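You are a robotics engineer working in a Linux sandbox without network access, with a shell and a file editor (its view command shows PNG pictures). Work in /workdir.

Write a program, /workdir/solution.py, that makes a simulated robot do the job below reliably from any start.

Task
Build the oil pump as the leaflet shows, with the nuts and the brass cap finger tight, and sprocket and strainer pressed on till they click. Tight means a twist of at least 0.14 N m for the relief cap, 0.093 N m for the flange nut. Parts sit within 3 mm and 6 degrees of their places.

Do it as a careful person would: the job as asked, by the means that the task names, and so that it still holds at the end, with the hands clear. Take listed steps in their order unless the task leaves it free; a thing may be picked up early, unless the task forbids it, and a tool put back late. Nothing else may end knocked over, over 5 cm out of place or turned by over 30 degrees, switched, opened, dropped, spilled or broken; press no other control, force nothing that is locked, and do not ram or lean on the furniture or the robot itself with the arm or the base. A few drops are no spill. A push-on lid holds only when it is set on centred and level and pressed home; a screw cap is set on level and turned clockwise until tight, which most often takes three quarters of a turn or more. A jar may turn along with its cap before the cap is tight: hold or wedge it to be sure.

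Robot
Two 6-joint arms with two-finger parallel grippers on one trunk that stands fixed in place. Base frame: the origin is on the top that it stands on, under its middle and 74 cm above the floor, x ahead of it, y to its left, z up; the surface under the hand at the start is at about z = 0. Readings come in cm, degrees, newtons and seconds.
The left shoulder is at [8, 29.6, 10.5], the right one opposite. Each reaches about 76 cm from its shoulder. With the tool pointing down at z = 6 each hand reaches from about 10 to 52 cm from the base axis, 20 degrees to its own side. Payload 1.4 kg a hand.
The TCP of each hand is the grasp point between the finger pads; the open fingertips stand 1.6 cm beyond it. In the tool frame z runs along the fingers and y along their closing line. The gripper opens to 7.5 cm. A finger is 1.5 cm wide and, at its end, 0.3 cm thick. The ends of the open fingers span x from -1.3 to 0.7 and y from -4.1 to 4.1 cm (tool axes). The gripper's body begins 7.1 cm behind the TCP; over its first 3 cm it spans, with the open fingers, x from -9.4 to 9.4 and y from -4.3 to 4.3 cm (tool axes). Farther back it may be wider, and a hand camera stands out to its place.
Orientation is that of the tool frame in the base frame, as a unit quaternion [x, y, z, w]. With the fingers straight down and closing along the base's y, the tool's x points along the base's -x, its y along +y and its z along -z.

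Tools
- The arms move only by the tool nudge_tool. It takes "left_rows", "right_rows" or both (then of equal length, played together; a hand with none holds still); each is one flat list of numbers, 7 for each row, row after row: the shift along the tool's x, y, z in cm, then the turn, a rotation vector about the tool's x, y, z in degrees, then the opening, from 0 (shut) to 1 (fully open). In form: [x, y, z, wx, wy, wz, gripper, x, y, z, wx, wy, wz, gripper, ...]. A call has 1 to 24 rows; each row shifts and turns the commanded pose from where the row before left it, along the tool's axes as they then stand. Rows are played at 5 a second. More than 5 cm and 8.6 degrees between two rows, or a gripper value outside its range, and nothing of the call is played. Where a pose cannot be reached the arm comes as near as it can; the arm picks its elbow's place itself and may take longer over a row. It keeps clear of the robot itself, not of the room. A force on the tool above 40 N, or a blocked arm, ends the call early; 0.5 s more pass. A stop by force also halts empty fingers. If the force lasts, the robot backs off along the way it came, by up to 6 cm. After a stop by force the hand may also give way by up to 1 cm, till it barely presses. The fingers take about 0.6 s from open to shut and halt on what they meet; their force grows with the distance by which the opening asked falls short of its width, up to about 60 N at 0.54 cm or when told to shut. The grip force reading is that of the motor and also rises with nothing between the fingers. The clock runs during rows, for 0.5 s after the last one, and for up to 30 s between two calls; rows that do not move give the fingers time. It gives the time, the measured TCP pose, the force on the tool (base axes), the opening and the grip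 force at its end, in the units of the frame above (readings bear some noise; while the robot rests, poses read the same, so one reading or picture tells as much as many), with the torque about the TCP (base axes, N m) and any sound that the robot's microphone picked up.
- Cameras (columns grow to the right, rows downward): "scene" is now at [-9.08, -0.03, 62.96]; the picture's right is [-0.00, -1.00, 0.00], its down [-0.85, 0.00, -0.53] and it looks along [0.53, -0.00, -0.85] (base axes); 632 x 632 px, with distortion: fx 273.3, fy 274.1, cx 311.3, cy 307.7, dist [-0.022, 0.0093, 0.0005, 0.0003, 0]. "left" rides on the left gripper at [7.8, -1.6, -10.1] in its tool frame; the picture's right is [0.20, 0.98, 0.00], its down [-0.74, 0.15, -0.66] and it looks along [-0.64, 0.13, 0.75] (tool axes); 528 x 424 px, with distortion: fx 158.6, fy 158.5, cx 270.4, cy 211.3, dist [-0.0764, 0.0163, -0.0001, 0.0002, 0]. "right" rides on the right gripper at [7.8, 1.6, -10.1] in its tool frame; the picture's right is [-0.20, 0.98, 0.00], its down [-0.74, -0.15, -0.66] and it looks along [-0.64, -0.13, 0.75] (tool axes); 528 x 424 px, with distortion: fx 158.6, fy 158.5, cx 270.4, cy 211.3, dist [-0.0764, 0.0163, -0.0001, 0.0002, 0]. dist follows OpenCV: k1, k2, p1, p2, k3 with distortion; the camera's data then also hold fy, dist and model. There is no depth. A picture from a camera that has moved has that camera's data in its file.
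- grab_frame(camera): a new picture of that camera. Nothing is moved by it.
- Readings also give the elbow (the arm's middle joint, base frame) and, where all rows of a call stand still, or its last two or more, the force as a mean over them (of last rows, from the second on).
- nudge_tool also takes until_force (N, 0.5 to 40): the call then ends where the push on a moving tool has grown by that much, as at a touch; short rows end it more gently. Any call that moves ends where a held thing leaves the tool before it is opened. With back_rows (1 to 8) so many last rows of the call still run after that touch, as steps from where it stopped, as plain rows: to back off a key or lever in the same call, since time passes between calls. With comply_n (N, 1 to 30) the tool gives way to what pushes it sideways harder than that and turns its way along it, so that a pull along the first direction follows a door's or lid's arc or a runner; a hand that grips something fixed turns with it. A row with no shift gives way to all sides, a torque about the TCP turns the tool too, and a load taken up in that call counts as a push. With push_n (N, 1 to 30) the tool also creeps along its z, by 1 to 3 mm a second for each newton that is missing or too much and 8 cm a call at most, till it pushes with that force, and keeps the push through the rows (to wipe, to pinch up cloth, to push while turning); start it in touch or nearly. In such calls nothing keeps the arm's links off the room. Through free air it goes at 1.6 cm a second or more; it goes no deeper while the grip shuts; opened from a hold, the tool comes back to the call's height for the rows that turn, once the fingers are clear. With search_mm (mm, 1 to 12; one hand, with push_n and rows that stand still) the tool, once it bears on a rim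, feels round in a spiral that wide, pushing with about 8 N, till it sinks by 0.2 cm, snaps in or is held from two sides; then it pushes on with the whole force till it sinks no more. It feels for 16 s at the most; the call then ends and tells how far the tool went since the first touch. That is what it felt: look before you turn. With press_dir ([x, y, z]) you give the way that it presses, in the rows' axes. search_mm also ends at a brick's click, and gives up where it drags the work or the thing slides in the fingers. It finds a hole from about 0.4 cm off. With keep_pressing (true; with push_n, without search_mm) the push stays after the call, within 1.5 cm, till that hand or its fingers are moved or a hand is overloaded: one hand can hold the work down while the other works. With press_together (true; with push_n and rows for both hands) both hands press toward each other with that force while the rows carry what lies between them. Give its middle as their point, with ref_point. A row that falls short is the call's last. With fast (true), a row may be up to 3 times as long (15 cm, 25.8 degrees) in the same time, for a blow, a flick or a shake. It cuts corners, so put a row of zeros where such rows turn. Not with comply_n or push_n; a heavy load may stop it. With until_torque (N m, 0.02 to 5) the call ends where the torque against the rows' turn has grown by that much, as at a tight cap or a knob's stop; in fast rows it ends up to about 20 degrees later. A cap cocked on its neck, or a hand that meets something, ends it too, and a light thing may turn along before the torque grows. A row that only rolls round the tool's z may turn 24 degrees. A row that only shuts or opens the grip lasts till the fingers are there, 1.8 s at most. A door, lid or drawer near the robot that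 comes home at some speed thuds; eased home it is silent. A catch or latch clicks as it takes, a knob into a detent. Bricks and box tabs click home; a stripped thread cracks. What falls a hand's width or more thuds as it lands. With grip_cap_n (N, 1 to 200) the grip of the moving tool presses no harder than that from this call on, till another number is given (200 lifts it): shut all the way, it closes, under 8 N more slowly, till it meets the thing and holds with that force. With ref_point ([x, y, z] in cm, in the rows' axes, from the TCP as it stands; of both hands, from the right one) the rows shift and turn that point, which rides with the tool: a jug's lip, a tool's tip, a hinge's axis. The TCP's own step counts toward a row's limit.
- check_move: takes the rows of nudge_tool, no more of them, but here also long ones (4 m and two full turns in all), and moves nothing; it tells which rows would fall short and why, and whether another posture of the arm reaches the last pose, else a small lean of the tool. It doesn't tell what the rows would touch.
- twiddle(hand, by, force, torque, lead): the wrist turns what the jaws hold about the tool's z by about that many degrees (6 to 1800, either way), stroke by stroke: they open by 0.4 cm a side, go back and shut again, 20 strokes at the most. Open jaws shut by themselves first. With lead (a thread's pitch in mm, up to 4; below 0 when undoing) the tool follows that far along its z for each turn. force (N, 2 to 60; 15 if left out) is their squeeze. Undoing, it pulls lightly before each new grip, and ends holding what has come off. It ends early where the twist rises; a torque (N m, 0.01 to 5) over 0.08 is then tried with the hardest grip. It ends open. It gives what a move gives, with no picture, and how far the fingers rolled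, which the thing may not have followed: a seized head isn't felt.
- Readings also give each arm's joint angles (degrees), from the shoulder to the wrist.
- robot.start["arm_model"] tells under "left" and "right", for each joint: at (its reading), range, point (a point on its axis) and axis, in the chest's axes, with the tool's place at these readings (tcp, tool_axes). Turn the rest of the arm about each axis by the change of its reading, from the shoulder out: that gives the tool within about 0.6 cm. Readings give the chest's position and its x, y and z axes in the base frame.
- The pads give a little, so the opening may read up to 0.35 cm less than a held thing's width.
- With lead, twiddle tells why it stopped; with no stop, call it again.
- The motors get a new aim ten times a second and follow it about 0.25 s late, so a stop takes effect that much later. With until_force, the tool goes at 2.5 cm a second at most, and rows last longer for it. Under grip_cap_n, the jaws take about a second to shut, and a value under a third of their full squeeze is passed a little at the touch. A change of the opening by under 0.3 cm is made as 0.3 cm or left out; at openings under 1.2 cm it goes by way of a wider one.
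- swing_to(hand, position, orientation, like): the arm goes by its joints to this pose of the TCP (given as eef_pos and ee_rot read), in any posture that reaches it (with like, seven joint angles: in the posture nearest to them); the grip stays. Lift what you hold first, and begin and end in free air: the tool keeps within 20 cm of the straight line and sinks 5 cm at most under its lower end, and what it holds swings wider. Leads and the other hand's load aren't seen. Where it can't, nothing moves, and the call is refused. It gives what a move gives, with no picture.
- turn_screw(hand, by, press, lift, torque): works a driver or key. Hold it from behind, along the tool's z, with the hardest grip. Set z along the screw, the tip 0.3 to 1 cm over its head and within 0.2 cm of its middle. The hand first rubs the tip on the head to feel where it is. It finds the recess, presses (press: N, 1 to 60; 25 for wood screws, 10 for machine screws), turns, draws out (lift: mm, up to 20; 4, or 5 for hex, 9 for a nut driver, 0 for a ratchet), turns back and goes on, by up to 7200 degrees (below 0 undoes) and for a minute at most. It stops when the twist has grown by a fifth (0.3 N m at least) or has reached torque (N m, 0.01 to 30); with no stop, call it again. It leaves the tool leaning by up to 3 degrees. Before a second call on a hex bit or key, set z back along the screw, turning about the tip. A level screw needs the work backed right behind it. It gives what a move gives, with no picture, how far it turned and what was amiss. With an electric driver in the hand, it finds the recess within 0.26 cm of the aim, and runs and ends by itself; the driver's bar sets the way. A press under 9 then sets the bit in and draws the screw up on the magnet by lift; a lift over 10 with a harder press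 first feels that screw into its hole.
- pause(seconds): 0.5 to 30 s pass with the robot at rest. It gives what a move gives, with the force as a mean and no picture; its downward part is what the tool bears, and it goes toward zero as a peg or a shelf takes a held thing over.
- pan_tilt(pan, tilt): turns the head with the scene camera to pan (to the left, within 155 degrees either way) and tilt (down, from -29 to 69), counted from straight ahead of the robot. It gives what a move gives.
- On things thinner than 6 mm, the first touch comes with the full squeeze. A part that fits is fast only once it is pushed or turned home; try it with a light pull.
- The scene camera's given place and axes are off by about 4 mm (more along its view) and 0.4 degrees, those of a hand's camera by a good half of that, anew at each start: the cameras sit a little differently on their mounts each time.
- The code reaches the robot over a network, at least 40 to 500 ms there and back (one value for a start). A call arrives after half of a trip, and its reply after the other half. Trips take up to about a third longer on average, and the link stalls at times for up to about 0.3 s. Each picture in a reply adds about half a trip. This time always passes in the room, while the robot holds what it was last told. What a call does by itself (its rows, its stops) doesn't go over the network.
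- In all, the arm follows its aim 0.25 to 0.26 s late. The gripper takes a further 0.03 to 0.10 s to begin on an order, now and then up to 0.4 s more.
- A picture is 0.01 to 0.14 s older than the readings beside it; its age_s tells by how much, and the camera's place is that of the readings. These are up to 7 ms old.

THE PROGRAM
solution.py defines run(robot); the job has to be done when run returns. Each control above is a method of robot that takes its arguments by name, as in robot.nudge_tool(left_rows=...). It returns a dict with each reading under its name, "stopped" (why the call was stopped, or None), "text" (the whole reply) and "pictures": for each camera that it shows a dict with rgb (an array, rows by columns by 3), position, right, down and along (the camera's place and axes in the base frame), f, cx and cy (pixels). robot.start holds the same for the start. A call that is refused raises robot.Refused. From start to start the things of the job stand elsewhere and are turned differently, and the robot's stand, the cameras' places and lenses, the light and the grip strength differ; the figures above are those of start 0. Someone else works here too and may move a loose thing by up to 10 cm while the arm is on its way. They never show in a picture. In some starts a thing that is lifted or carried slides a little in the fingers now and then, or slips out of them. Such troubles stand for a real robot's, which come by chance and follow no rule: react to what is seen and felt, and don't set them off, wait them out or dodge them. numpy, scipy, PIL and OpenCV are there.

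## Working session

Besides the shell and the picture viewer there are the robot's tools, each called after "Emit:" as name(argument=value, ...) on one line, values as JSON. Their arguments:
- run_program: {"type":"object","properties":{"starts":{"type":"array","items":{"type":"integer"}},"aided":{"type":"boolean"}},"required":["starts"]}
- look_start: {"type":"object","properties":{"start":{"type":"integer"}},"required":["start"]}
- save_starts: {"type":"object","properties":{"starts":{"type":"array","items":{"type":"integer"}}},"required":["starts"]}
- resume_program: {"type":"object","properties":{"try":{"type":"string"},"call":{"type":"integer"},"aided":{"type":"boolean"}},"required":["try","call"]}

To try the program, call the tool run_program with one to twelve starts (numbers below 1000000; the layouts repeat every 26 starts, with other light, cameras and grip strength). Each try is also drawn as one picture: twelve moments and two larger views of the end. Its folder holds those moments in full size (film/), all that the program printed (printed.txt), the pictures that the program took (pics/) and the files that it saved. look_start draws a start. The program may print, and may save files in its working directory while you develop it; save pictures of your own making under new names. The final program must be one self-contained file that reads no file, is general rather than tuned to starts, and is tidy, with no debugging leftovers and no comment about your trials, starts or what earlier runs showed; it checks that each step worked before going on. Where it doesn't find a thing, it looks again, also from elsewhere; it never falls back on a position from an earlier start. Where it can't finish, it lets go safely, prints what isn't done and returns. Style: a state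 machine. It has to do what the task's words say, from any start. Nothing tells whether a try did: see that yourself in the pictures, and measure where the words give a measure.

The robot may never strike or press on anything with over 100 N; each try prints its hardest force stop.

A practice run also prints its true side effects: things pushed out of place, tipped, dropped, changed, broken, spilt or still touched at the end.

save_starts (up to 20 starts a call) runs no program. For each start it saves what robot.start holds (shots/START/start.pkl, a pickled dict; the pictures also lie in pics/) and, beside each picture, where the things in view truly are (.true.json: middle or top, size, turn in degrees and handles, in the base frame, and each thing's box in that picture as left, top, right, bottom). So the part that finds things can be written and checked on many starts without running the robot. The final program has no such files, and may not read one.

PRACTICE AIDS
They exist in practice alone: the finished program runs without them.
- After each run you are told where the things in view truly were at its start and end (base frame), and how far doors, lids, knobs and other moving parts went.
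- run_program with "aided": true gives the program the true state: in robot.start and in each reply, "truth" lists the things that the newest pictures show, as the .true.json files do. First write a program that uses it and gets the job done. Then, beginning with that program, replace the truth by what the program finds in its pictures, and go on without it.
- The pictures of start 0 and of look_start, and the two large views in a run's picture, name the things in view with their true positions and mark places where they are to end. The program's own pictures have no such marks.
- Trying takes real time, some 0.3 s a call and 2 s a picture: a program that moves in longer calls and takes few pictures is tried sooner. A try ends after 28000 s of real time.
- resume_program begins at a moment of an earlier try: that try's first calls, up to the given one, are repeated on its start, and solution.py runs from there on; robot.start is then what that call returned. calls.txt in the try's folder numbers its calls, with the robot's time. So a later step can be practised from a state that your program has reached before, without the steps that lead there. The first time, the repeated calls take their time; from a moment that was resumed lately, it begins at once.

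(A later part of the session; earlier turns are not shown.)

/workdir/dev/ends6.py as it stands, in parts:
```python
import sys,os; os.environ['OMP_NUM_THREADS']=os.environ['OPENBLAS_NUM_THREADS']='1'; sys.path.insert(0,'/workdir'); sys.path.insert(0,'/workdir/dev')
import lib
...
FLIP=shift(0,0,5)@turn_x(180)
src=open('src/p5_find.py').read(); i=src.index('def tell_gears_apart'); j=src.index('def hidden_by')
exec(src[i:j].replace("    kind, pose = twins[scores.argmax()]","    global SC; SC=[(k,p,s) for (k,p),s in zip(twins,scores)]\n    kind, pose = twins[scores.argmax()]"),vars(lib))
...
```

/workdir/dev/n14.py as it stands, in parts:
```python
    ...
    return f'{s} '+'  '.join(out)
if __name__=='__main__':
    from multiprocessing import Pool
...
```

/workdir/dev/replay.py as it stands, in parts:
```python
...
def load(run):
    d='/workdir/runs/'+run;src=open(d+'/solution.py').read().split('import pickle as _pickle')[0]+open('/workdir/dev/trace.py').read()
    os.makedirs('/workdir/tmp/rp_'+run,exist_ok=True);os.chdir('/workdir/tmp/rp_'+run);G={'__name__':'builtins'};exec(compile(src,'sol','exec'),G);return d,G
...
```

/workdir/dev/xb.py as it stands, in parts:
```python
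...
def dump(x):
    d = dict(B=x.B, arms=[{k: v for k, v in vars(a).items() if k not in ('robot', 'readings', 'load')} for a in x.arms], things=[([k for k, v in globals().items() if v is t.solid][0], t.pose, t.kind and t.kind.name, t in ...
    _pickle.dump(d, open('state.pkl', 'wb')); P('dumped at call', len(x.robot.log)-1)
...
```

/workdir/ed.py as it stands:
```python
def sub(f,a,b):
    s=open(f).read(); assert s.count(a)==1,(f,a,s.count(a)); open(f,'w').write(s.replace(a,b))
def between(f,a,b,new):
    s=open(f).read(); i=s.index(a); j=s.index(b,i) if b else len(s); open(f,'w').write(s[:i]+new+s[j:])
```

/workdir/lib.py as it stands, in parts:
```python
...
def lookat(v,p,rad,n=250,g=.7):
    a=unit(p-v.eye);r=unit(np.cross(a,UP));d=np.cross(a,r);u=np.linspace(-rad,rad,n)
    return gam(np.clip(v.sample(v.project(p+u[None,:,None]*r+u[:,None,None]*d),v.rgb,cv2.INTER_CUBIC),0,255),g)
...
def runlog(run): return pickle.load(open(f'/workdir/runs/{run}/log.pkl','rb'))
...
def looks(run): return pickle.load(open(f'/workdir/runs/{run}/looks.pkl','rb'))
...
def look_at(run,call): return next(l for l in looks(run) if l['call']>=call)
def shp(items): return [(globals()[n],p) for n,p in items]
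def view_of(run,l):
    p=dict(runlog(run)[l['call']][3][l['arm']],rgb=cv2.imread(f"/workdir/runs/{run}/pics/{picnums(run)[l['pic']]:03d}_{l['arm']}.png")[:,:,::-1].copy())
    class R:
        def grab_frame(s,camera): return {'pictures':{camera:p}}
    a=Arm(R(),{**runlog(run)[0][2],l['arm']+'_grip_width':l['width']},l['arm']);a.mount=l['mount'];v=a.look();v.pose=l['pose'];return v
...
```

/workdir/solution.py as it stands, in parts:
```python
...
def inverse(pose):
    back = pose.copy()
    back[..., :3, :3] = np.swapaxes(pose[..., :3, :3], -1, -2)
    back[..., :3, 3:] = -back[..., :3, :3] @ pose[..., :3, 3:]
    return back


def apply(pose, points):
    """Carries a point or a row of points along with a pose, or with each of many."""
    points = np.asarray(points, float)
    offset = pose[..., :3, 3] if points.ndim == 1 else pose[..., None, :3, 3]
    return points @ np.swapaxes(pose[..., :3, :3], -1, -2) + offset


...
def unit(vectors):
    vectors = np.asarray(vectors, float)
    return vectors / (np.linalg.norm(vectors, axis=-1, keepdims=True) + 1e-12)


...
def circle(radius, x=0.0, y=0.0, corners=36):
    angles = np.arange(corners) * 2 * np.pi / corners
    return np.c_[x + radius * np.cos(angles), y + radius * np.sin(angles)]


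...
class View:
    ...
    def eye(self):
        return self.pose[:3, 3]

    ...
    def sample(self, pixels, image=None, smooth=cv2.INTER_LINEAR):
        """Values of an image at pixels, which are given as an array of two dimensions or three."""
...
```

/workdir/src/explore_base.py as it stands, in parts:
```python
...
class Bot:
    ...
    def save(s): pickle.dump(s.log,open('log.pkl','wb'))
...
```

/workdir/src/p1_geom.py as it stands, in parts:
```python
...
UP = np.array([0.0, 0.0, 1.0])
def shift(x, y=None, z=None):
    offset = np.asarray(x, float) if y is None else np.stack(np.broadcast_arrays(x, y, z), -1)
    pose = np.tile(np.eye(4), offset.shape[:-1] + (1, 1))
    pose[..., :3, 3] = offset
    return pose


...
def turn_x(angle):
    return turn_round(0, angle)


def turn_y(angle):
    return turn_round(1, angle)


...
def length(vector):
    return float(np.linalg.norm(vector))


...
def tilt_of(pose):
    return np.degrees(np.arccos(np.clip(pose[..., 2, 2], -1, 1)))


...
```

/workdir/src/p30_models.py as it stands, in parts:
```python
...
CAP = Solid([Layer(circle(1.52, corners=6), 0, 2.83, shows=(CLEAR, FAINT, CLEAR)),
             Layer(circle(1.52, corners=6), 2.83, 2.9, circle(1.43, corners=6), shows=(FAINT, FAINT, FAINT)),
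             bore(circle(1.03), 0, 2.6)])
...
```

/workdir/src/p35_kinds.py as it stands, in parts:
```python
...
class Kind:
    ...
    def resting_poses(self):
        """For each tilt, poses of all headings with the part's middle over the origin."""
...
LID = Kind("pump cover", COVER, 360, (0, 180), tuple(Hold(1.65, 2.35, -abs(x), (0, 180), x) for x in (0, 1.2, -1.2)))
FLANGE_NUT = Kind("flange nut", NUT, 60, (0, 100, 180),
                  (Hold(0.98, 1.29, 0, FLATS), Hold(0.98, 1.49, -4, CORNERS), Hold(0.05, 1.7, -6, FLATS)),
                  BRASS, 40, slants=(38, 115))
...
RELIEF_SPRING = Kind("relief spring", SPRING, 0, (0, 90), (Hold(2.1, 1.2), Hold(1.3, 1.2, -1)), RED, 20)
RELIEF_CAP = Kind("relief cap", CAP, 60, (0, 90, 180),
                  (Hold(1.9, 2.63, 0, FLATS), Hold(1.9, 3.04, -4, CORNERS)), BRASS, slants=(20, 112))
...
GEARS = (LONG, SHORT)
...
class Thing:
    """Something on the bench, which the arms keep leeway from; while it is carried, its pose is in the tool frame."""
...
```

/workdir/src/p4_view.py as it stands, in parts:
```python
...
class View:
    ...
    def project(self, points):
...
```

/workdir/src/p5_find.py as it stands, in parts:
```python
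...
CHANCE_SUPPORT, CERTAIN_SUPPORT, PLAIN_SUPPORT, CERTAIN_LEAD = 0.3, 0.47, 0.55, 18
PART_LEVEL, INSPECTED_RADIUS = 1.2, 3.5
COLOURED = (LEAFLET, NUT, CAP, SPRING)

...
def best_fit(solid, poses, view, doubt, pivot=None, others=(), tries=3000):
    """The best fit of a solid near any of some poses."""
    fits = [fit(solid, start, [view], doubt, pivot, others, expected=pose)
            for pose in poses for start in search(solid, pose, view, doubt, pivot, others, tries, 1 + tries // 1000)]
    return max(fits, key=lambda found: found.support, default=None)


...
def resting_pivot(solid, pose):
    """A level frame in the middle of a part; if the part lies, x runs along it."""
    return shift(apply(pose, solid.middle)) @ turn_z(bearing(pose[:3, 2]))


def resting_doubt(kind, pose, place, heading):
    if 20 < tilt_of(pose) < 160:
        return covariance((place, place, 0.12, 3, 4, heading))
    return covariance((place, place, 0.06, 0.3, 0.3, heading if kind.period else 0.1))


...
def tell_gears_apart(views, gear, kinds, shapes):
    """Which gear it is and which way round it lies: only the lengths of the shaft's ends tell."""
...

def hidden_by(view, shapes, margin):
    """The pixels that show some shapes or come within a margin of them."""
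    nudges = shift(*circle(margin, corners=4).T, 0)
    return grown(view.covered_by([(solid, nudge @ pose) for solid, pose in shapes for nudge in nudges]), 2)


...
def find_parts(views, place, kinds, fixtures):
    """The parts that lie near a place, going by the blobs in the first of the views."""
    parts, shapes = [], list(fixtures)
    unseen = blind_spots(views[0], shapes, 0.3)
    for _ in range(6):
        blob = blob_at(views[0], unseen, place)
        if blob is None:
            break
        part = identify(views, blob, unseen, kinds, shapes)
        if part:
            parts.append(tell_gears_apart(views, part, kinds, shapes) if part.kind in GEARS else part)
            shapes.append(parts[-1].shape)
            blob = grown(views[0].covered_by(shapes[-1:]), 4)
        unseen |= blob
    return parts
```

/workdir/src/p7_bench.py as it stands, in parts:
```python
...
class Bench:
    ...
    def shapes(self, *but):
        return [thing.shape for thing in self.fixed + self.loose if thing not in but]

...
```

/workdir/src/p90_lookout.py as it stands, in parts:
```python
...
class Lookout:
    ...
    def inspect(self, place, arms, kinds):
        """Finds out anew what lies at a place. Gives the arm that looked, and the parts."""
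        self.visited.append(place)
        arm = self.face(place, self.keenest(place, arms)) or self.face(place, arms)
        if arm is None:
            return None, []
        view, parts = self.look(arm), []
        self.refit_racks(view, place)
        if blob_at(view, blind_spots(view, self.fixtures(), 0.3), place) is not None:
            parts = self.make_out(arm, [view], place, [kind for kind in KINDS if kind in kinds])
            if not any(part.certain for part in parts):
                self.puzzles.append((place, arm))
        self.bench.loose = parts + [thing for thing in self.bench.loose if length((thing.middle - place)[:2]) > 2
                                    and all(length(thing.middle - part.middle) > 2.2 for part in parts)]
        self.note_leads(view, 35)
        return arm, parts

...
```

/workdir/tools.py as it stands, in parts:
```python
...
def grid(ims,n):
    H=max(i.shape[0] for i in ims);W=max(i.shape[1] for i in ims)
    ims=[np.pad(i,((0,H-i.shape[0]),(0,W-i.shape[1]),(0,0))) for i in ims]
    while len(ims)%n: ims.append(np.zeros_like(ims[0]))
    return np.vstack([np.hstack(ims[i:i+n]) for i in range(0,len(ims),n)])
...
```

```bash
cd /workdir && cp bak/solution_2145.py solution.py; for s in 1013 157 160 163 166 169; do echo "-- $s"; W=75 ./tr 037_start$s 0 9000 | grep -E 'TIP|grasp|!!|SET_IN' | sed -E 's/ q \[.*//; s/grasp //; s/merit/m/; s/== //' | tr '\n' '|'; echo; done
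```

```text
-- 1013
207 TIPPED 70 (T,[17.4,2,.8],-55,102)|207 CANNOT TIP nut 150|256 TIPPED 58 (T,[20.5,24,1.4],171,90)|307 TIPPED 70 (T,[47,34.9,.8],174,102)|307 CANNOT TIP nut 150|307 CANNOT TIP nut 70|320 left lean 49.91 w 0 0 m -4.38|345 left lean 45 w 2.35 4.15 m -5.37|386 right lean 22.5 w 2.35 4.15 m 2.06|398 SET_IN cover|442 right lean 30 w 1.29 3.09 m 1.24|452 SET_IN nut|608 right lean 60 w 1.49 3.29 m -7.2|648 right lean 15 w 1.29 3.09 m 3.73|660 SET_IN nut|835 left lean 105 w 1.49 3.29 m -8.33|877 right lean 67.5 w 1.49 3.29 m -9.54|917 right lean 15 w 1.29 3.09 m 3.55|927 SET_IN nut|1063 right lean 37.5 w 3.04 4.84 m -4.84|1105 right lean 7.5 w 2.63 4.43 m 5.64|1116 SET_IN cap|
-- 157
396 left lean 15 w 1.4 3.2 m 5.12|406 SET_IN long |455 left lean 15 w 1.4 3.2 m 3.9|459 !!  the short  is no longer where it was seen [take:2056,find_again:203|470 !!  there is no short  to be gripped where it was seen []|693 left lean 60 w 1.4 2 m -2.49|735 left lean 15 w 1.4 3.2 m 7.58|746 SET_IN short |791 left lean 22.5 w 2.35 4.15 m -1.67|803 SET_IN cover|852 left lean 22.5 w 1.29 3.09 m 2.71|864 SET_IN nut|1034 left lean 30 w 1.29 3.09 m 2.24|1050 SET_IN nut|1364 left lean 22.5 w 1.29 3.09 m 2.79|1374 SET_IN nut|1514 left lean 15 w .6 2.4 m 3.95|1526 SET_IN piston|1578 left lean 15 w 1.2 3 m 4.48|1588 SET_IN spring|1627 left lean 30 w 2.63 4.43 m 3.62|1637 SET_IN cap|1739 left lean 37.5 w 2.16 3.96 m 1.93|1751 SET_IN sprocket|1798 left lean 45 w 4.8 5.4 m -.9|1809 SET_IN strainer|
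-- 160
199 TIPPED 70 (T,[25,-9.9,.8],65,102)|199 CANNOT TIP nut 150|251 TIPPED 58 (T,[24.6,31.3,1.3],-24,90)|298 TIPPED 70 (T,[25.1,-.8,.8],-130,103)|298 CANNOT TIP nut 150|342 TIPPED 70 (T,[19.7,21.5,.8],21,102)|355 left lean 7.5 w 2.35 4.15 m 1.2|366 SET_IN cover|407 right lean 75 w 1.49 3.29 m -6.5|446 left lean 7.5 w 1.29 3.09 m 4.32|458 SET_IN nut|584 right lean 75 w 1.49 3.29 m -7.07|626 left lean 7.5 w 1.29 3.09 m 4.33|636 SET_IN nut|761 left lean 75 w 1.49 3.29 m -6.17|803 left lean 7.5 w 1.29 3.09 m 4.31|813 SET_IN nut|943 right lean 30 w 2.63 3.23 m -2.18|984 left lean 7.5 w 2.63 4.43 m 5.54|995 SET_IN cap|
-- 163
210 TIPPED 58 (T,[33.9,31.7,1.3],173,90)|260 TIPPED 150 (T,[28.2,33.7,1.5],144,0)|304 TIPPED 70 (T,[20.1,-22.7,.8],-26,102)|304 CANNOT TIP nut 150|353 TIPPED 70 (T,[22.9,17.5,.8],-37,102)|399 TIPPED 70 (T,[29.5,1.9,.8],169,102)|411 left lean 7.5 w 2.35 4.15 m 3.92|450 right lean 7.5 w 2.35 4.15 m .07|460 SET_IN cover|505 right lean 75 w 1.49 3.29 m -6.31|544 right lean 7.5 w 1.29 3.09 m 4.28|556 SET_IN nut|680 right lean 67.5 w 1.49 3.29 m -8.67|717 right lean 7.5 w 1.29 3.09 m 4.52|728 SET_IN nut|855 left lean 75 w 1.49 3.29 m -7.96|892 right lean 7.5 w 1.29 3.09 m 4.38|903 SET_IN nut|1030 left lean 7.5 w 2.63 4.43 m 5.18|1069 right lean 7.5 w 2.63 4.43 m 5.62|1079 SET_IN cap|
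-- 166
186 TIPPED 70 (T,[21.1,31.4,.8],-20,102)|234 TIPPED 58 (T,[24.1,-30.1,1.3],59,90)|278 TIPPED 70 (T,[34.7,-23.7,.8],176,102)|278 CANNOT TIP nut 150|324 TIPPED 70 (T,[19.1,-4.1,.8],-172,103)|324 CANNOT TIP nut 150|337 right lean 7.5 w 2.35 4.15 m 2.83|347 SET_IN cover|391 right lean 82.5 w 1.49 3.29 m -6.15|431 left lean 15 w 1.29 3.09 m 3.67|441 SET_IN nut|573 right lean 60 w 1.49 3.29 m -6.92|611 right lean 7.5 w 1.29 3.09 m 4.22|621 SET_IN nut|746 left lean 135 w 1.7 3.5 m -14.5|757 !!  stopped in row 1 (left hand): the held thing left the tool; the com|768 !!  there is no nut to be gripped where it was seen []|798 left lean 91.35 w 0 0 m -1.23|817 !!  there is no nut to be gripped where it was seen []|854 left lean 92.75 w 0 0 m -1.22|894 !!  there is no nut to be gripped where it was seen []|922 right lean 67.5 w 1.49 3.29 m -5.85|936 !!  stopped in row 21 (right hand): the held thing left the tool; the c|969 left lean 150 w 1.7 3.5 m -12.89|1011 right lean 82.5 w 1.49 3.29 m -11.13|1061 left lean 22.5 w 1.29 3.09 m 2.69|1071 SET_IN nut|1207 right lean 60 w 3.04 4.84 m -3.61|1247 right lean 7.5 w 2.63 4.43 m 5.38|1257 SET_IN cap|
-- 169
203 TIPPED 58 (T,[33.5,-1.3,1.3],52,90)|251 TIPPED 70 (T,[43,19.8,.8],-88,102)|251 CANNOT TIP nut 150|282 left lean 0 w 2.35 4.15 m -1.02|292 SET_IN cover|333 !!  there is no nut to be gripped where it was seen []|350 left lean 60 w 1.49 3.29 m -7.42|390 left lean 7.5 w 1.29 3.09 m 4.61|402 SET_IN nut|520 !!  there is no nut to be gripped where it was seen []|532 !!  there is no nut to be gripped where it was seen []|548 right lean 37.5 w 1.49 3.29 m -2.15|586 left lean 7.5 w 1.29 3.09 m 7.22|598 SET_IN nut|727 left lean 7.5 w 1.29 3.09 m 3.38|737 SET_IN nut|865 right lean 60 w 3.04 4.84 m -5.07|904 left lean 150 w 2.63 4.43 m -8.8|944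 right lean 60 w 3.04 4.84 m -4.34|987 left lean 150 w 2.63 4.43 m -5.57|1038 right lean 60 w 3.04 4.84 m -5.61|1090 left lean 135 w 2.63 4.43 m -10.02|1149 left lean 67.5 w 3.04 4.14 m .06|1201 left lean 150 w 2.63 3.23 m -8.34|1252 right lean 52.5 w 3.04 4.84 m -11.47|1306 left lean 150 w 2.63 3.73 m -10.46|1355 right lean 52.5 w 3.04 4.84 m -8.33|1407 left lean 150 w 2.63 3.73 m -7.39|1455 right lean 67.5 w 3.04 4.84 m -4.04|
```

```bash
cd /workdir && W=150 ./tr 037_start169 850 1100 'bearings|inhand|lowered|==' | head -30; cat > dev/capviews.py <<'E'
import sys; sys.path.insert(0,'/workdir')
from lib import *
ims=[]
for run in sys.argv[2:]:
    for l in looks(run):
        if l['by'][-1] not in ('inspect','make_out'): continue
        ts=[t for t in runlog(run)[l['call']][2].get('truth',[]) if t['name']=='relief cap']
        if not ts or ts[0]['tilt']<20: continue
        v=view_of(run,l); p=np.array(ts[0]['centre'])
        if length(v.eye-p)>25 or length(v.project(p)-v.centre)>60: continue
        im=np.ascontiguousarray(lookat(v,p,3.5,150,.7)); cv2.putText(im,f"{run[9:]} {l['call']} {ts[0]['tilt']}",(3,13),0,.42,(255,255,0)); ims.append(im)
save(sys.argv[1],grid(ims[:50],10))
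E
python3 dev/capviews.py tmp/caps.png 037_start163 037_start160 037_start166 037_start1013 037_start169
```

```text
850 stroke slow stop -3 w 1.26 1.24 tq .15 [1,-.5,1.1,.16] [0,0,0]
853 seated [.55,.54,.55,.54] (110,5.57,[-0,.01,-.04,.01,.01,.44]) (T,[25.5,37.6,6.2],-164,0)
863 inspect [34,-2] right [(cap,[33.18,-1.79,1.27],91,.68)]
865 grasp right lean 60 w 3.04 4.84 merit -5.07 q [30,46,76,71,63,61] [51,4,130,5,84,-9] to [28.75,-1.43,.45]
877 took [.84,.83,.83,.84,.82] 2.88 slip [-.24,0,.21]
902 inspect [29,-1] left [(cap,[29.76,-.77,1.42],180,.63)]
904 grasp left lean 150 w 2.63 4.43 merit -8.8 q [35,42,82,68,61,62] [56,6,127,7,95,9] to [28.05,-.05,2.47]
916 took [.63,.63,.63,.64,.7] 2.56 slip [-.35,-0,.23]
942 inspect [29,-1] right [(cap,[28.2,-.13,1.27],88,.79)]
944 grasp right lean 60 w 3.04 4.84 merit -4.34 q [71,40,84,67,116,-64] [51,4,130,5,85,-9] to [28.75,-1.43,.45]
956 took [.87,.84,.87,.84,.65] 2.88 slip [-.24,0,.1]
985 inspect [29,-1] left [(cap,[29.63,-1.03,1.42],180,.63)]
987 grasp left lean 150 w 2.63 4.43 merit -5.57 q [72,33,97,54,118,-79] [56,6,127,7,95,9] to [28.05,-.05,2.47]
999 took [.54,.54,.54,.55,.65] 2.56 slip [-.29,-0,.28]
1036 inspect [29,-1] right [(cap,[28.34,-.09,1.31],88,.81)]
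1038 grasp right lean 60 w 3.04 4.84 merit -5.61 q [71,40,83,68,115,-65] [54,4,130,5,95,4] to [28.65,-1.35,.45]
1050 took [.87,.87,.86,.86,.69] 2.88 slip [-.01,0,.16]
1088 inspect [29,-1] left [(cap,[29.68,-.78,1.43],180,.62)]
1090 grasp left lean 135 w 2.63 4.43 merit -10.02 q [55,2,137,-6,94,5] [69,38,83,67,109,-65] to [28.05,-1.95,2.47]
```

View /workdir/tmp/caps.png

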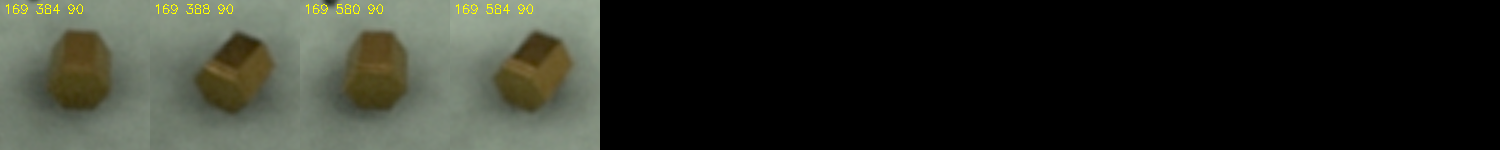

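```bash
cd /workdir && sed -i 's/v.centre)>60/v.centre)>110/; s/ or ts\[0\]\[.tilt.\]<20//; s/>25 or/>24 or/' dev/capviews.py && python3 dev/capviews.py tmp/caps.png 037_start163 037_start160 037_start166 037_start169
```

```text
(no output)
```

View /workdir/tmp/caps.png

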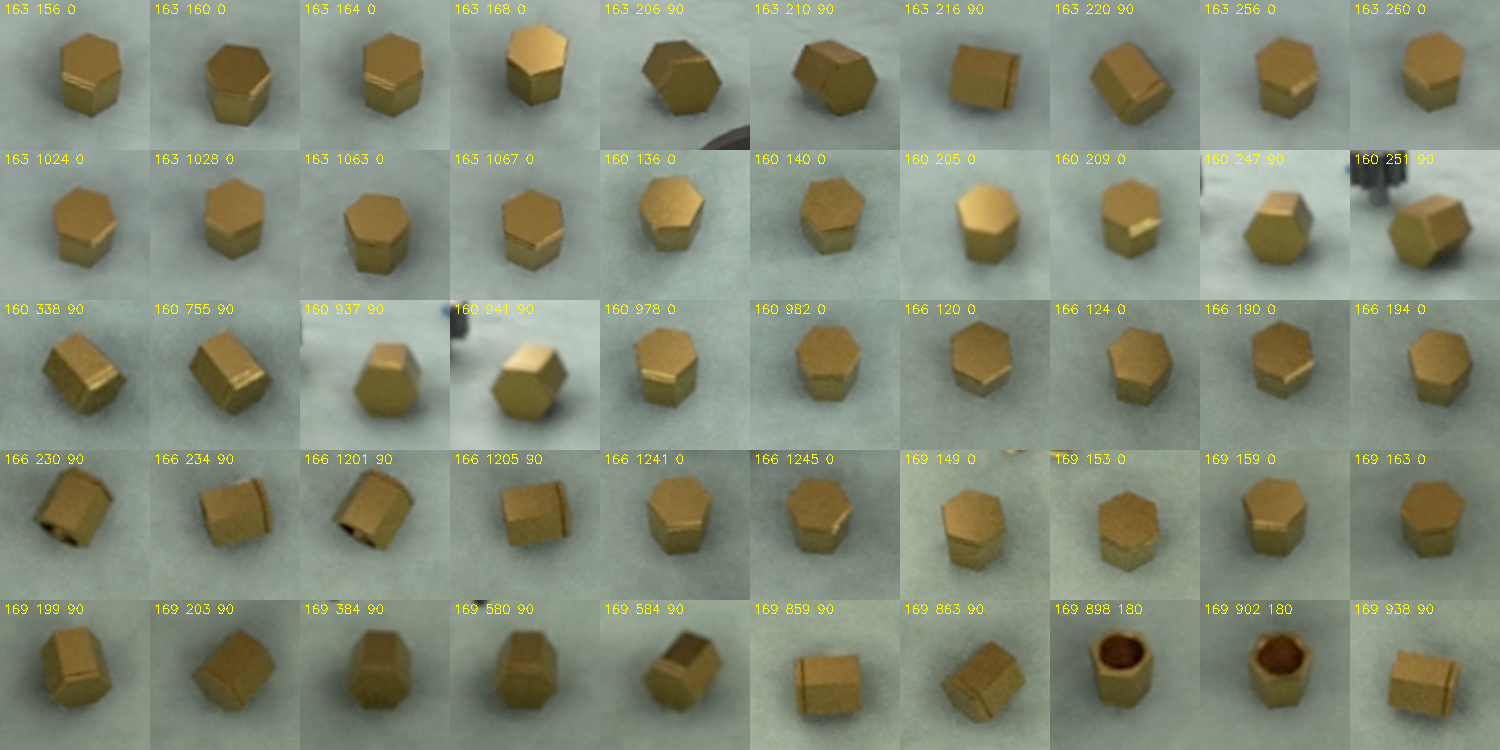

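```bash
cd /workdir && sed -n '1,/^class Outline/p' src/p4_view.py | head -120; cat > dev/capdata.py <<'E'
import sys; sys.path.insert(0,'/workdir')
from lib import *
out=[]
for run in sys.argv[1:]:
    for l in looks(run):
        if l['by'][-1] not in ('inspect','make_out','take') or l['load']: continue
        ts=[t for t in runlog(run)[l['call']][2].get('truth',[]) if t['name']=='relief cap']
        if not ts or abs(ts[0]['tilt']-90)>5: continue
        v=view_of(run,l); p=np.array(ts[0]['centre'])
        if length(v.eye-p)>32 or length(v.project(p)-v.centre)>120: continue
        if not out: print(ts[0])
        poses=[shift(*p[:2],0)@q for q in RELIEF_CAP.resting_poses[1][:15:2]]
        f=max((best_fit(CAP,[q],v,(.5,.5,.12,3,4,12),resting_pivot(CAP,q),tries=1500) for q in poses),key=lambda f:f.support)
        out.append((run,l['call'],l['by'][-1],ts[0],f.pose,f.support))
pickle.dump(out,open('tmp/capdata.pkl','wb')); print(len(out))
E
python3 dev/capdata.py 037_start163 037_start160 037_start166 037_start169 037_start1013
```

```text
# ---------------------------------------------------------------------------
# Pictures, and fitting shapes to the edges in them
# ---------------------------------------------------------------------------

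EDGE_CONTRAST = 5.0
DIRECTIONS = 12


class View:
    """A picture with its camera; pose takes the camera's frame to the base frame."""

    def __init__(self, picture):
        self.rgb = np.asarray(picture["rgb"])
        self.image = cv2.GaussianBlur(self.rgb.astype(np.float32), (0, 0), 0.6)
        self.image *= np.clip(150 / np.percentile(self.image[:len(self.image) * 3 // 5], 70), 0.8, 1.8)
        self.focal = np.array([picture["f"], picture.get("fy", picture["f"])])
        self.centre = np.array([picture["cx"], picture["cy"]]) - 0.5
        self.lens = np.array(picture.get("dist", np.zeros(5)), float)
        axes = np.column_stack([picture["right"], picture["down"], picture["along"]])
        self.pose = shift(picture["position"])
        self.pose[:3, :3] = Rotation.from_matrix(axes).as_matrix()
        self.usable = np.zeros(self.rgb.shape[:2], np.uint8)
        self.usable[3:-3, 3:-3] = 1

    @property
    def eye(self):
        return self.pose[:3, 3]

    def project(self, points):
        local = (np.asarray(points, float) - self.eye) @ self.pose[:3, :3]
        depth = np.maximum(local[..., 2], 1e-3)
        x, y = (np.clip(local[..., k] / depth, -4, 4) for k in (0, 1))
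        k1, k2, p1, p2, k3 = self.lens
        r2 = x * x + y * y
        gain = 1 + r2 * (k1 + r2 * (k2 + r2 * k3))
        bent = np.stack([x * gain + 2 * p1 * x * y + p2 * (r2 + 2 * x * x),
                         y * gain + p1 * (r2 + 2 * y * y) + 2 * p2 * x * y], -1)
        return bent * self.focal + self.centre

    def rays(self, pixels):
        flat = ((np.asarray(pixels, float) - self.centre) / self.focal).reshape(-1, 1, 2)
        flat = cv2.undistortPointsIter(flat, np.eye(3), self.lens, None, None, (cv2.TERM_CRITERIA_COUNT, 30, 0))
        return unit(np.c_[flat[:, 0], np.ones(len(flat))]) @ self.pose[:3, :3].T

    def on_level(self, pixels, height):
        rays = self.rays(pixels)
        return self.eye + rays * ((height - self.eye[2]) / np.minimum(rays[:, 2:], -1e-3))

    def places(self, height):
        """For every pixel the point that it shows at a height."""
        high, wide = self.usable.shape
        rows, columns = combinations(np.arange(1.5, high, 4), np.arange(1.5, wide, 4))
        return cv2.resize(self.on_level(np.c_[columns, rows], height).reshape(len(set(rows)), -1, 3), (wide, high))

    def sample(self, pixels, image=None, smooth=cv2.INTER_LINEAR):
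        """Values of an image at pixels, which are given as an array of two dimensions or three."""
        image = self.image if image is None else image
        grid = np.asarray(pixels, np.float32)
        if grid.size == 0:
            return np.zeros(grid.shape[:-1] + image.shape[2:], image.dtype)
        values = cv2.remap(image, grid.reshape(len(grid), -1, 2), None, smooth)
        return values.reshape(grid.shape[:-1] + image.shape[2:])

    def shows(self, pixels):
        return self.sample(pixels, self.usable, cv2.INTER_NEAREST) > 0

    @cached_property
    def colours(self):
        """How much greyer (less green), warmer (red against blue) and lighter each pixel is than the bench."""
        red, green, blue = np.moveaxis(np.log(self.image + 6), -1, 0)
        colours = np.stack([(red + blue) / 2 - green, red - blue, green], -1)
        bench = (np.abs(colours[..., 0] + 0.14) < 0.06) & (np.abs(colours[..., 1]) < 0.35) & (green > 4.2)
        return colours - (np.median(colours[bench], 0) if bench.sum() > 2000 else np.float32((-0.13, 0, 4.9)))

    @cached_property
    def foreground(self):
        """For each pixel the colour of the part that it may show, or -1 for the bare bench or the blue plate."""
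        soft = cv2.GaussianBlur(np.log(self.image + 25), (0, 0), 0.7)
        slope = np.hypot(*(contrast(cv2.Scharr(soft, -1, *order, scale=1 / 32)) for order in ((1, 0), (0, 1))))
        edges = slope > 0.022 + 3 * np.percentile(slope[self.usable > 0], 25)
        greyer, warmer, lighter = np.moveaxis(cv2.GaussianBlur(self.colours, (0, 0), 1), -1, 0)
        blue = warmer < -0.45
        marked = ~grown(~grown(edges, 2), 3) & ~grown(blue, 3)
        marked |= ~blue & ((np.abs(greyer) > 0.065) | (warmer > 0.3) | (lighter < -1.1))
        holes, _ = ndimage.label(~marked)
        marked |= np.bincount(holes.ravel())[holes] < 150
        colour = np.where(warmer < 0.4, GREY, np.where(greyer > 0.3 * warmer, RED, BRASS))
        return np.where(marked, colour, -1)

    def polygons(self, solid, pose):
        """Convex polygons, in whole pixels, that together cover a solid."""
        points = apply(pose, np.vstack(solid.pieces))
        ahead = unit(points - self.eye) @ self.pose[:3, 2] > 0.3
        pixels = np.round(self.project(points)).astype(np.int32)
        piece = np.repeat(np.arange(len(solid.pieces)), [len(piece) for piece in solid.pieces])
        return [cv2.convexHull(pixels[ahead & (piece == number)]) for number in np.unique(piece[ahead])]

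    def covered_by(self, shapes):
        mask = np.zeros_like(self.usable)
        for solid, pose in shapes:
            for polygon in self.polygons(solid, pose):
                cv2.fillConvexPoly(mask, polygon, 1)
        return mask > 0

    def leave_out(self, centres, radii):
        """Marks the pixels that some balls cover as not usable."""
        for centre, radius in zip(centres, radii):
            if (centre - self.eye) @ self.pose[:3, 2] > radius:
                rim = apply(shift(centre) @ turn(turn_between(UP, unit(centre - self.eye))),
                            np.c_[circle(1.1 * radius, corners=12), np.zeros(12)])
                cv2.fillConvexPoly(self.usable, cv2.convexHull(self.project(rim).clip(-9999, 9999).astype(np.int32)), 0)

    @cached_property
    def edge_distances(self):
        """For each of the directions, every pixel's distance from an edge whose normal points that way."""
        soft = cv2.GaussianBlur(self.image, (0, 0), 0.6)
        dx, dy = (cv2.Scharr(soft, -1, *order, scale=1 / 32) for order in ((1, 0), (0, 1)))
        xx, yy = contrast(dx) ** 2, contrast(dy) ** 2
        angle = np.arctan2(contrast(dx + dy) ** 2 - xx - yy, xx - yy) / 2
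        size = np.sqrt(xx + yy) * 100
{'name': 'relief cap', 'centre': [33.9, 31.7, 1.3], 'size': [3.0, 2.6, 2.9], 'yaw': 173.0, 'tilt': 90, 'foot_top_z': [0.0, 2.6]}
85
```

```bash
cd /workdir && cmp solution.py bak/solution_2145.py && echo "solution.py = tested clean build"; cat > dev/capfeat.py <<'E'
import sys; sys.path.insert(0,'/workdir')
from lib import *
ims=[];rows=[]
for run,call,by,t,pose,sup in pickle.load(open('tmp/capdata.pkl','rb')):
    if by=='take' or sup<.5: continue
    v=view_of(run,look_at(run,call))
    mid=pose@shift(CAP.middle); eye=unit(apply(inverse(mid),v.eye)); s=np.sign(eye[2])
    lum=np.log(v.image[...,1]+6)
    disc=np.vstack([np.c_[circle(r,corners=16),np.full(16,s*1.45)] for r in (.25,.5,.75)])
    x=v.sample(v.project(apply(mid,disc))[None],lum)[0]
    rim=v.sample(v.project(apply(mid,np.c_[circle(1.25,corners=6),np.full(6,s*1.45)]))[None],lum)[0]
    rows.append((abs(eye[2]),np.ptp(np.percentile(x,(10,90))),np.median(rim)-np.percentile(x,20),v,np.array(t['centre']),run,call))
rows.sort(key=lambda r:r[0])
for f,a,d,v,p,run,call in rows:
    im=np.ascontiguousarray(lookat(v,p,3,125,.7)); cv2.putText(im,f"{f:.2f} {a:.2f} {d:.2f}",(3,13),0,.42,(255,255,0)); ims.append(im)
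print(len(ims)); save('tmp/caps.png',grid(ims[:84],12))
E
python3 dev/capfeat.py
```

```text
solution.py = tested clean build
52
```

View /workdir/tmp/caps.png

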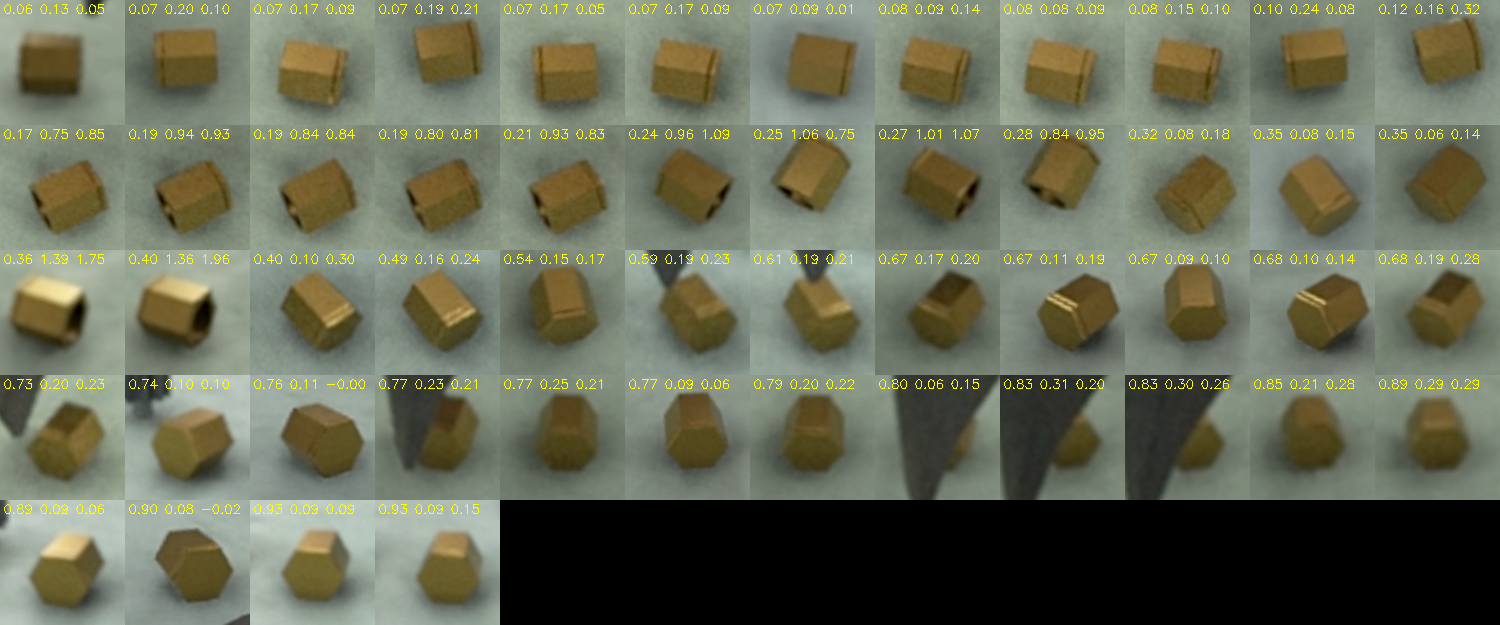

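```bash
cd /workdir && python3 - <<'E'
from ed import *
F='src/p5_find.py'
sub(F,'''def hidden_by(view''','''def tell_ends_apart(views, cap, shapes):
    """Which way round the cap lies: only the dark bore in its open end tells."""
    facings = np.array([unit(view.eye - cap.middle) @ cap.pose[:3, 2] for view in views])
    view, facing = max(zip(views, facings), key=lambda pair: abs(pair[1]))
    doubt = resting_doubt(cap.kind, cap.pose, 0.2, 2)
    seen = best_fit(CAP, [cap.pose], view, doubt, resting_pivot(*cap.shape), shapes, 1000)
    rings = (circle(1.25, corners=6), np.vstack([circle(radius, corners=16) for radius in (0.25, 0.5, 0.75)]))
    end = seen.pose @ shift(0, 0, CAP.most[2] * (facing > 0))
    rim, mouth = (view.sample(view.project(apply(end, np.c_[ring, np.zeros(len(ring))])), view.colours)[:, 2]
                  for ring in rings)
    is_open = np.median(rim) - np.percentile(mouth, 20) > BORE_DARKNESS
    pose = cap.pose @ shift(0, 0, CAP.most[2]) @ turn_x(180) if is_open == (facing > 0) else cap.pose
    return Thing(CAP, pose, cap.kind, cap.support, cap.certain and abs(facing) > 0.2)


def hidden_by(view''')
sub(F,'''    facings = np.array([unit(view.eye - cap.middle) @ cap.pose[:3, 2] for view in views])
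''','''    facings = [unit(view.eye - cap.middle) @ cap.pose[:3, 2] for view in views]
''')
sub(F,'''PART_LEVEL, INSPECTED_RADIUS = 1.2, 3.5
''','''PART_LEVEL, INSPECTED_RADIUS, BORE_DARKNESS = 1.2, 3.5, 0.52
''')
sub(F,'''        if part:
            parts.append(tell_gears_apart(views, part, kinds, shapes) if part.kind in GEARS else part)
            shapes.append(parts[-1].shape)
''','''        if part:
            if part.kind in GEARS:
                part = tell_gears_apart(views, part, kinds, shapes)
            elif part.kind is RELIEF_CAP and 20 < tilt_of(part.pose) < 160:
                part = tell_ends_apart(views, part, shapes)
            parts.append(part)
            shapes.append(part.shape)
''')
E
W=190 ./tr 037_start166 725 1062 'bearings|inhand|lowered|==|bear ' | head -40; echo; W=190 ./tr 037_start169 245 590 'bearings|inhand|lowered|==|bear |stroke|seated|height|thread' | head -40
```

```text
725 seated [.8,.58,.6] (112,5.61,[.01,.01,-.02,-.02,0,-1.62]) (T,[42.5,-7.4,6.2],22,0)
729 stroke slow stop -5 w 1.22 1.2 tq .13 [-.7,.8,1.9,.13] [0,0,0]
732 seated [.6,.59,.6,.59] (110,5.59,[.01,-.01,-.02,.03,-0,3.41]) (T,[42.5,-7.4,6.2],16,0)
744 inspect [35,-23] left [(nut,[35.76,-23.81,.53],180,.66)]
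746 grasp left lean 135 w 1.7 3.5 merit -14.5 q [64,50,67,17,96,11] [31,32,95,66,73,45] to [29.46,8.12,1.12]
757 STOP stopped in row 1 (left hand): the held thing left the tool; the commanded pose is now the measured one
757 !!  stopped in row 1 (left hand): the held thing left the tool; the commanded pose is now the measured one [take:2060,grip:2073,set_opening:1370,follow:1298,_play:1316]
768 !!  there is no nut to be gripped where it was seen []
785 inspect [32,-20] right [(nut,[32.93,-20.19,.76],101,.7)]
796 inspect [33,-20] left [(nut,[32.84,-20.05,.78],100,.63)]
798 grasp left lean 91.35 w 0 0 merit -1.23 q [63,49,57,41,87,2] [62,32,87,28,87,2] to [30.67,-13.48,.87]
810 slid [32.84,-20.05,.78] [30.16,-13.59,.78] (T,[32.2,-20.3,.8],109,102)
817 !!  there is no nut to be gripped where it was seen []
832 inspect [32,-20] right [(nut,[32.89,-20.1,.76],102,.69)]
852 inspect [33,-20] left [(nut,[32.92,-20.12,.77],103,.67)]
854 grasp left lean 92.75 w 0 0 merit -1.22 q [63,50,57,41,88,2] [62,32,87,28,87,2] to [30.74,-13.56,.88]
866 slid [32.92,-20.12,.77] [30.24,-13.66,.77] (T,[32.2,-19.7,.8],104,103)
879 inspect [33,-19] right [(nut,[32.85,-19.5,.74],102,.71)]
894 !!  there is no nut to be gripped where it was seen []
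920 inspect [33,-19] right [(nut,[32.85,-19.52,.75],101,.67)]
922 grasp right lean 67.5 w 1.49 3.29 merit -5.85 q [24,-19,149,12,92,6] [73,36,91,69,109,-43] to [25.84,-3.72,.52]
934 took [.64,.64,.64,.64,.64] 1.58 slip [.1,0,.05]
936 STOP stopped in row 21 (right hand): the held thing left the tool; the commanded pose is now the measured one
936 !!  stopped in row 21 (right hand): the held thing left the tool; the commanded pose is now the measured one [set_down:2195,travel:1580,follow:1298,_play:1316]
952 inspect [24,1] right [(nut,[24.7,.97,.52],180,.83)]
967 inspect [25,1] left [(nut,[24.86,.77,.53],180,.78)]
969 grasp left lean 150 w 1.7 3.5 merit -12.89 q [79,25,110,49,117,-77] [61,9,125,9,88,2] to [25.76,-3.59,1.12]
981 took [.84,.84,.83,.83,.82] 1.58 slip [-.28,-0,.02]
1009 inspect [26,-4] right [(nut,[26.32,-3.89,.77],103,.77)]
1011 grasp right lean 82.5 w 1.49 3.29 merit -11.13 q [35,10,125,38,68,98] [54,-14,150,-6,85,-2] to [25.84,-4.28,.52]
1023 took [.74,.74,.75,.74,.68] 1.39 slip [-.26,0,.17]
1059 inspect [26,-4] left [(nut,[25.99,-4,.52],0,.63)]
1061 grasp left lean 22.5 w 1.29 3.09 merit 2.69 q [59,19,106,33,76,-28] [52,33,73,49,90,8] to [36.06,-7.11,5.6]

251 inspect [44,20] left [(nut,[43.28,19.56,.74],101,.68)]
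251 TIPPED 70 (T,[43,19.8,.8],-88,102)
251 CANNOT TIP nut 150
259 inspect [26,14] left [(nut,[26.5,14,.53],0,.69)]
280 inspect [11,50] left [(cover,[11.2,49.8,1.1],0,.76)]
282 grasp left lean 0 w 2.35 4.15 merit -1.02 q [-70,-1,127,52,89,-32] [-14,-8,123,64,89,-105] to [29.43,39.88,4.8]
292 took [.75,.75,.75,.75,.71] 2.33 slip [.03,0,-.05]
333 !!  there is no nut to be gripped where it was seen []
348 inspect [43,20] left [(nut,[43.24,19.53,.74],102,.63)]
350 grasp left lean 60 w 1.49 3.29 merit -7.42 q [11,3,135,-0,78,-13] [73,36,87,67,108,-61] to [25.77,-1.23,.52]
362 took [.56,.56,.57,.56,.55] 1.57 slip [.17,-0,-.01]
388 inspect [26,-1] left [(nut,[25.71,-1.55,.52],0,.69)]
390 grasp left lean 7.5 w 1.29 3.09 merit 4.61 q [58,26,95,50,89,6] [-35,4,111,57,91,9] to [29.47,45.08,5.6]
402 took [.64,.63,.64,.64,.6] 1.22 slip [.03,-0,.11]
520 inspect [18,29] right [(nut,[18.08,29.08,.54],0,.71)]
520 !!  there is no nut to be gripped where it was seen []
532 inspect [18,29] right [(nut,[18.01,29.19,.54],0,.74)]
532 !!  there is no nut to be gripped where it was seen []
546 inspect [18,29] right [(nut,[18.03,29.13,.53],0,.75)]
548 grasp right lean 37.5 w 1.49 3.29 merit -2.15 q [77,58,46,38,79,-17] [55,2,133,6,87,-6] to [26,-1,0]
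560 took [.69,.69,.69,.69,.63] 1.56 slip [.4,-0,.02]
584 inspect [26,-1] left [(nut,[26.96,-.65,.52],0,.66)]
586 grasp left lean 7.5 w 1.29 3.09 merit 7.22 q [57,26,95,50,86,-21] [-18,3,111,57,91,12] to [32.91,37.46,5.6]
```

```bash
cd /workdir && cat > dev/nutid.py <<'E'
"""Re-runs the identification on each inspection of a toppled nut or cap."""
import sys,os; os.environ['OMP_NUM_THREADS']='1'; sys.path.insert(0,'/workdir')
from lib import *
def groups(run):
    G=[]
    for l in looks(run):
        if l['by'][-1]=='inspect': G.append([l])
        elif l['by'][-1]=='make_out': G[-1].append(l)
    return G
def one(run):
    out=[]
    for g in groups(run):
        l=g[0]; tr=[t for t in runlog(run)[l['call']][2].get('truth',[]) if t['name'] in ('flange nut','relief cap') and t['tilt']>20]
        eye,ax=l['pose'][:3,3],(l['pose']@inverse(l['mount'])@turn_y(-14))[:3,2]; place=eye+ax*(1-eye[2])/ax[2]
        tr=[t for t in tr if length(np.array(t['centre'])-place)<2.5]
        if not tr: continue
        t=tr[0]; vs=[view_of(run,x) for x in g[:2]]
        ps=find_parts(vs,place,[FLANGE_NUT,RELIEF_CAP,RELIEF_SPRING],shp(l['fixed']))
        p=min(ps,key=lambda p:length(p.middle-t['centre']),default=None)
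        ok=p is not None and abs(tilt_of(p.pose)-t['tilt'])<20 and p.kind.name==t['name']
        txt=f"{run[9:]} {l['call']} {t['tilt']}>"+(f"{tilt_of(p.pose):.0f} {p.support:.2f}{'' if p.certain else '?'}" if p else '-')
        ims=[]
        for v in (vs*2)[:2]:
            c=p.middle if p else place; im=np.ascontiguousarray(lookat(v,c,2.6,110,.7))
            if p and 20<tilt_of(p.pose)<160:
                a=unit(c-v.eye);r=unit(np.cross(a,UP));d=np.cross(a,r); z=p.pose[:3,2]; u=unit([z@r,z@d])
                cv2.arrowedLine(im,tuple((55+u*36).astype(int).tolist()),tuple((55+u*52).astype(int).tolist()),(255,0,0),1,tipLength=.4)
            ims.append(im)
        im=np.hstack(ims); cv2.putText(im,txt,(3,12),0,.42,(255,255,0) if ok else (255,0,0)); out.append((t['name'],ok,im))
    return out
if __name__=='__main__':
    from multiprocessing import Pool
    R=sum(Pool(2).map(one,sys.argv[2:]),[]); R.sort(key=lambda r:r[:2]); print(len(R),sum(r[1] for r in R)); save(sys.argv[1],grid([r[2] for r in R][:77],7))
E
python3 dev/nutid.py tmp/nutid.png 037_start163 037_start160 037_start166 037_start169 037_start1013
```

```text
55 54
```

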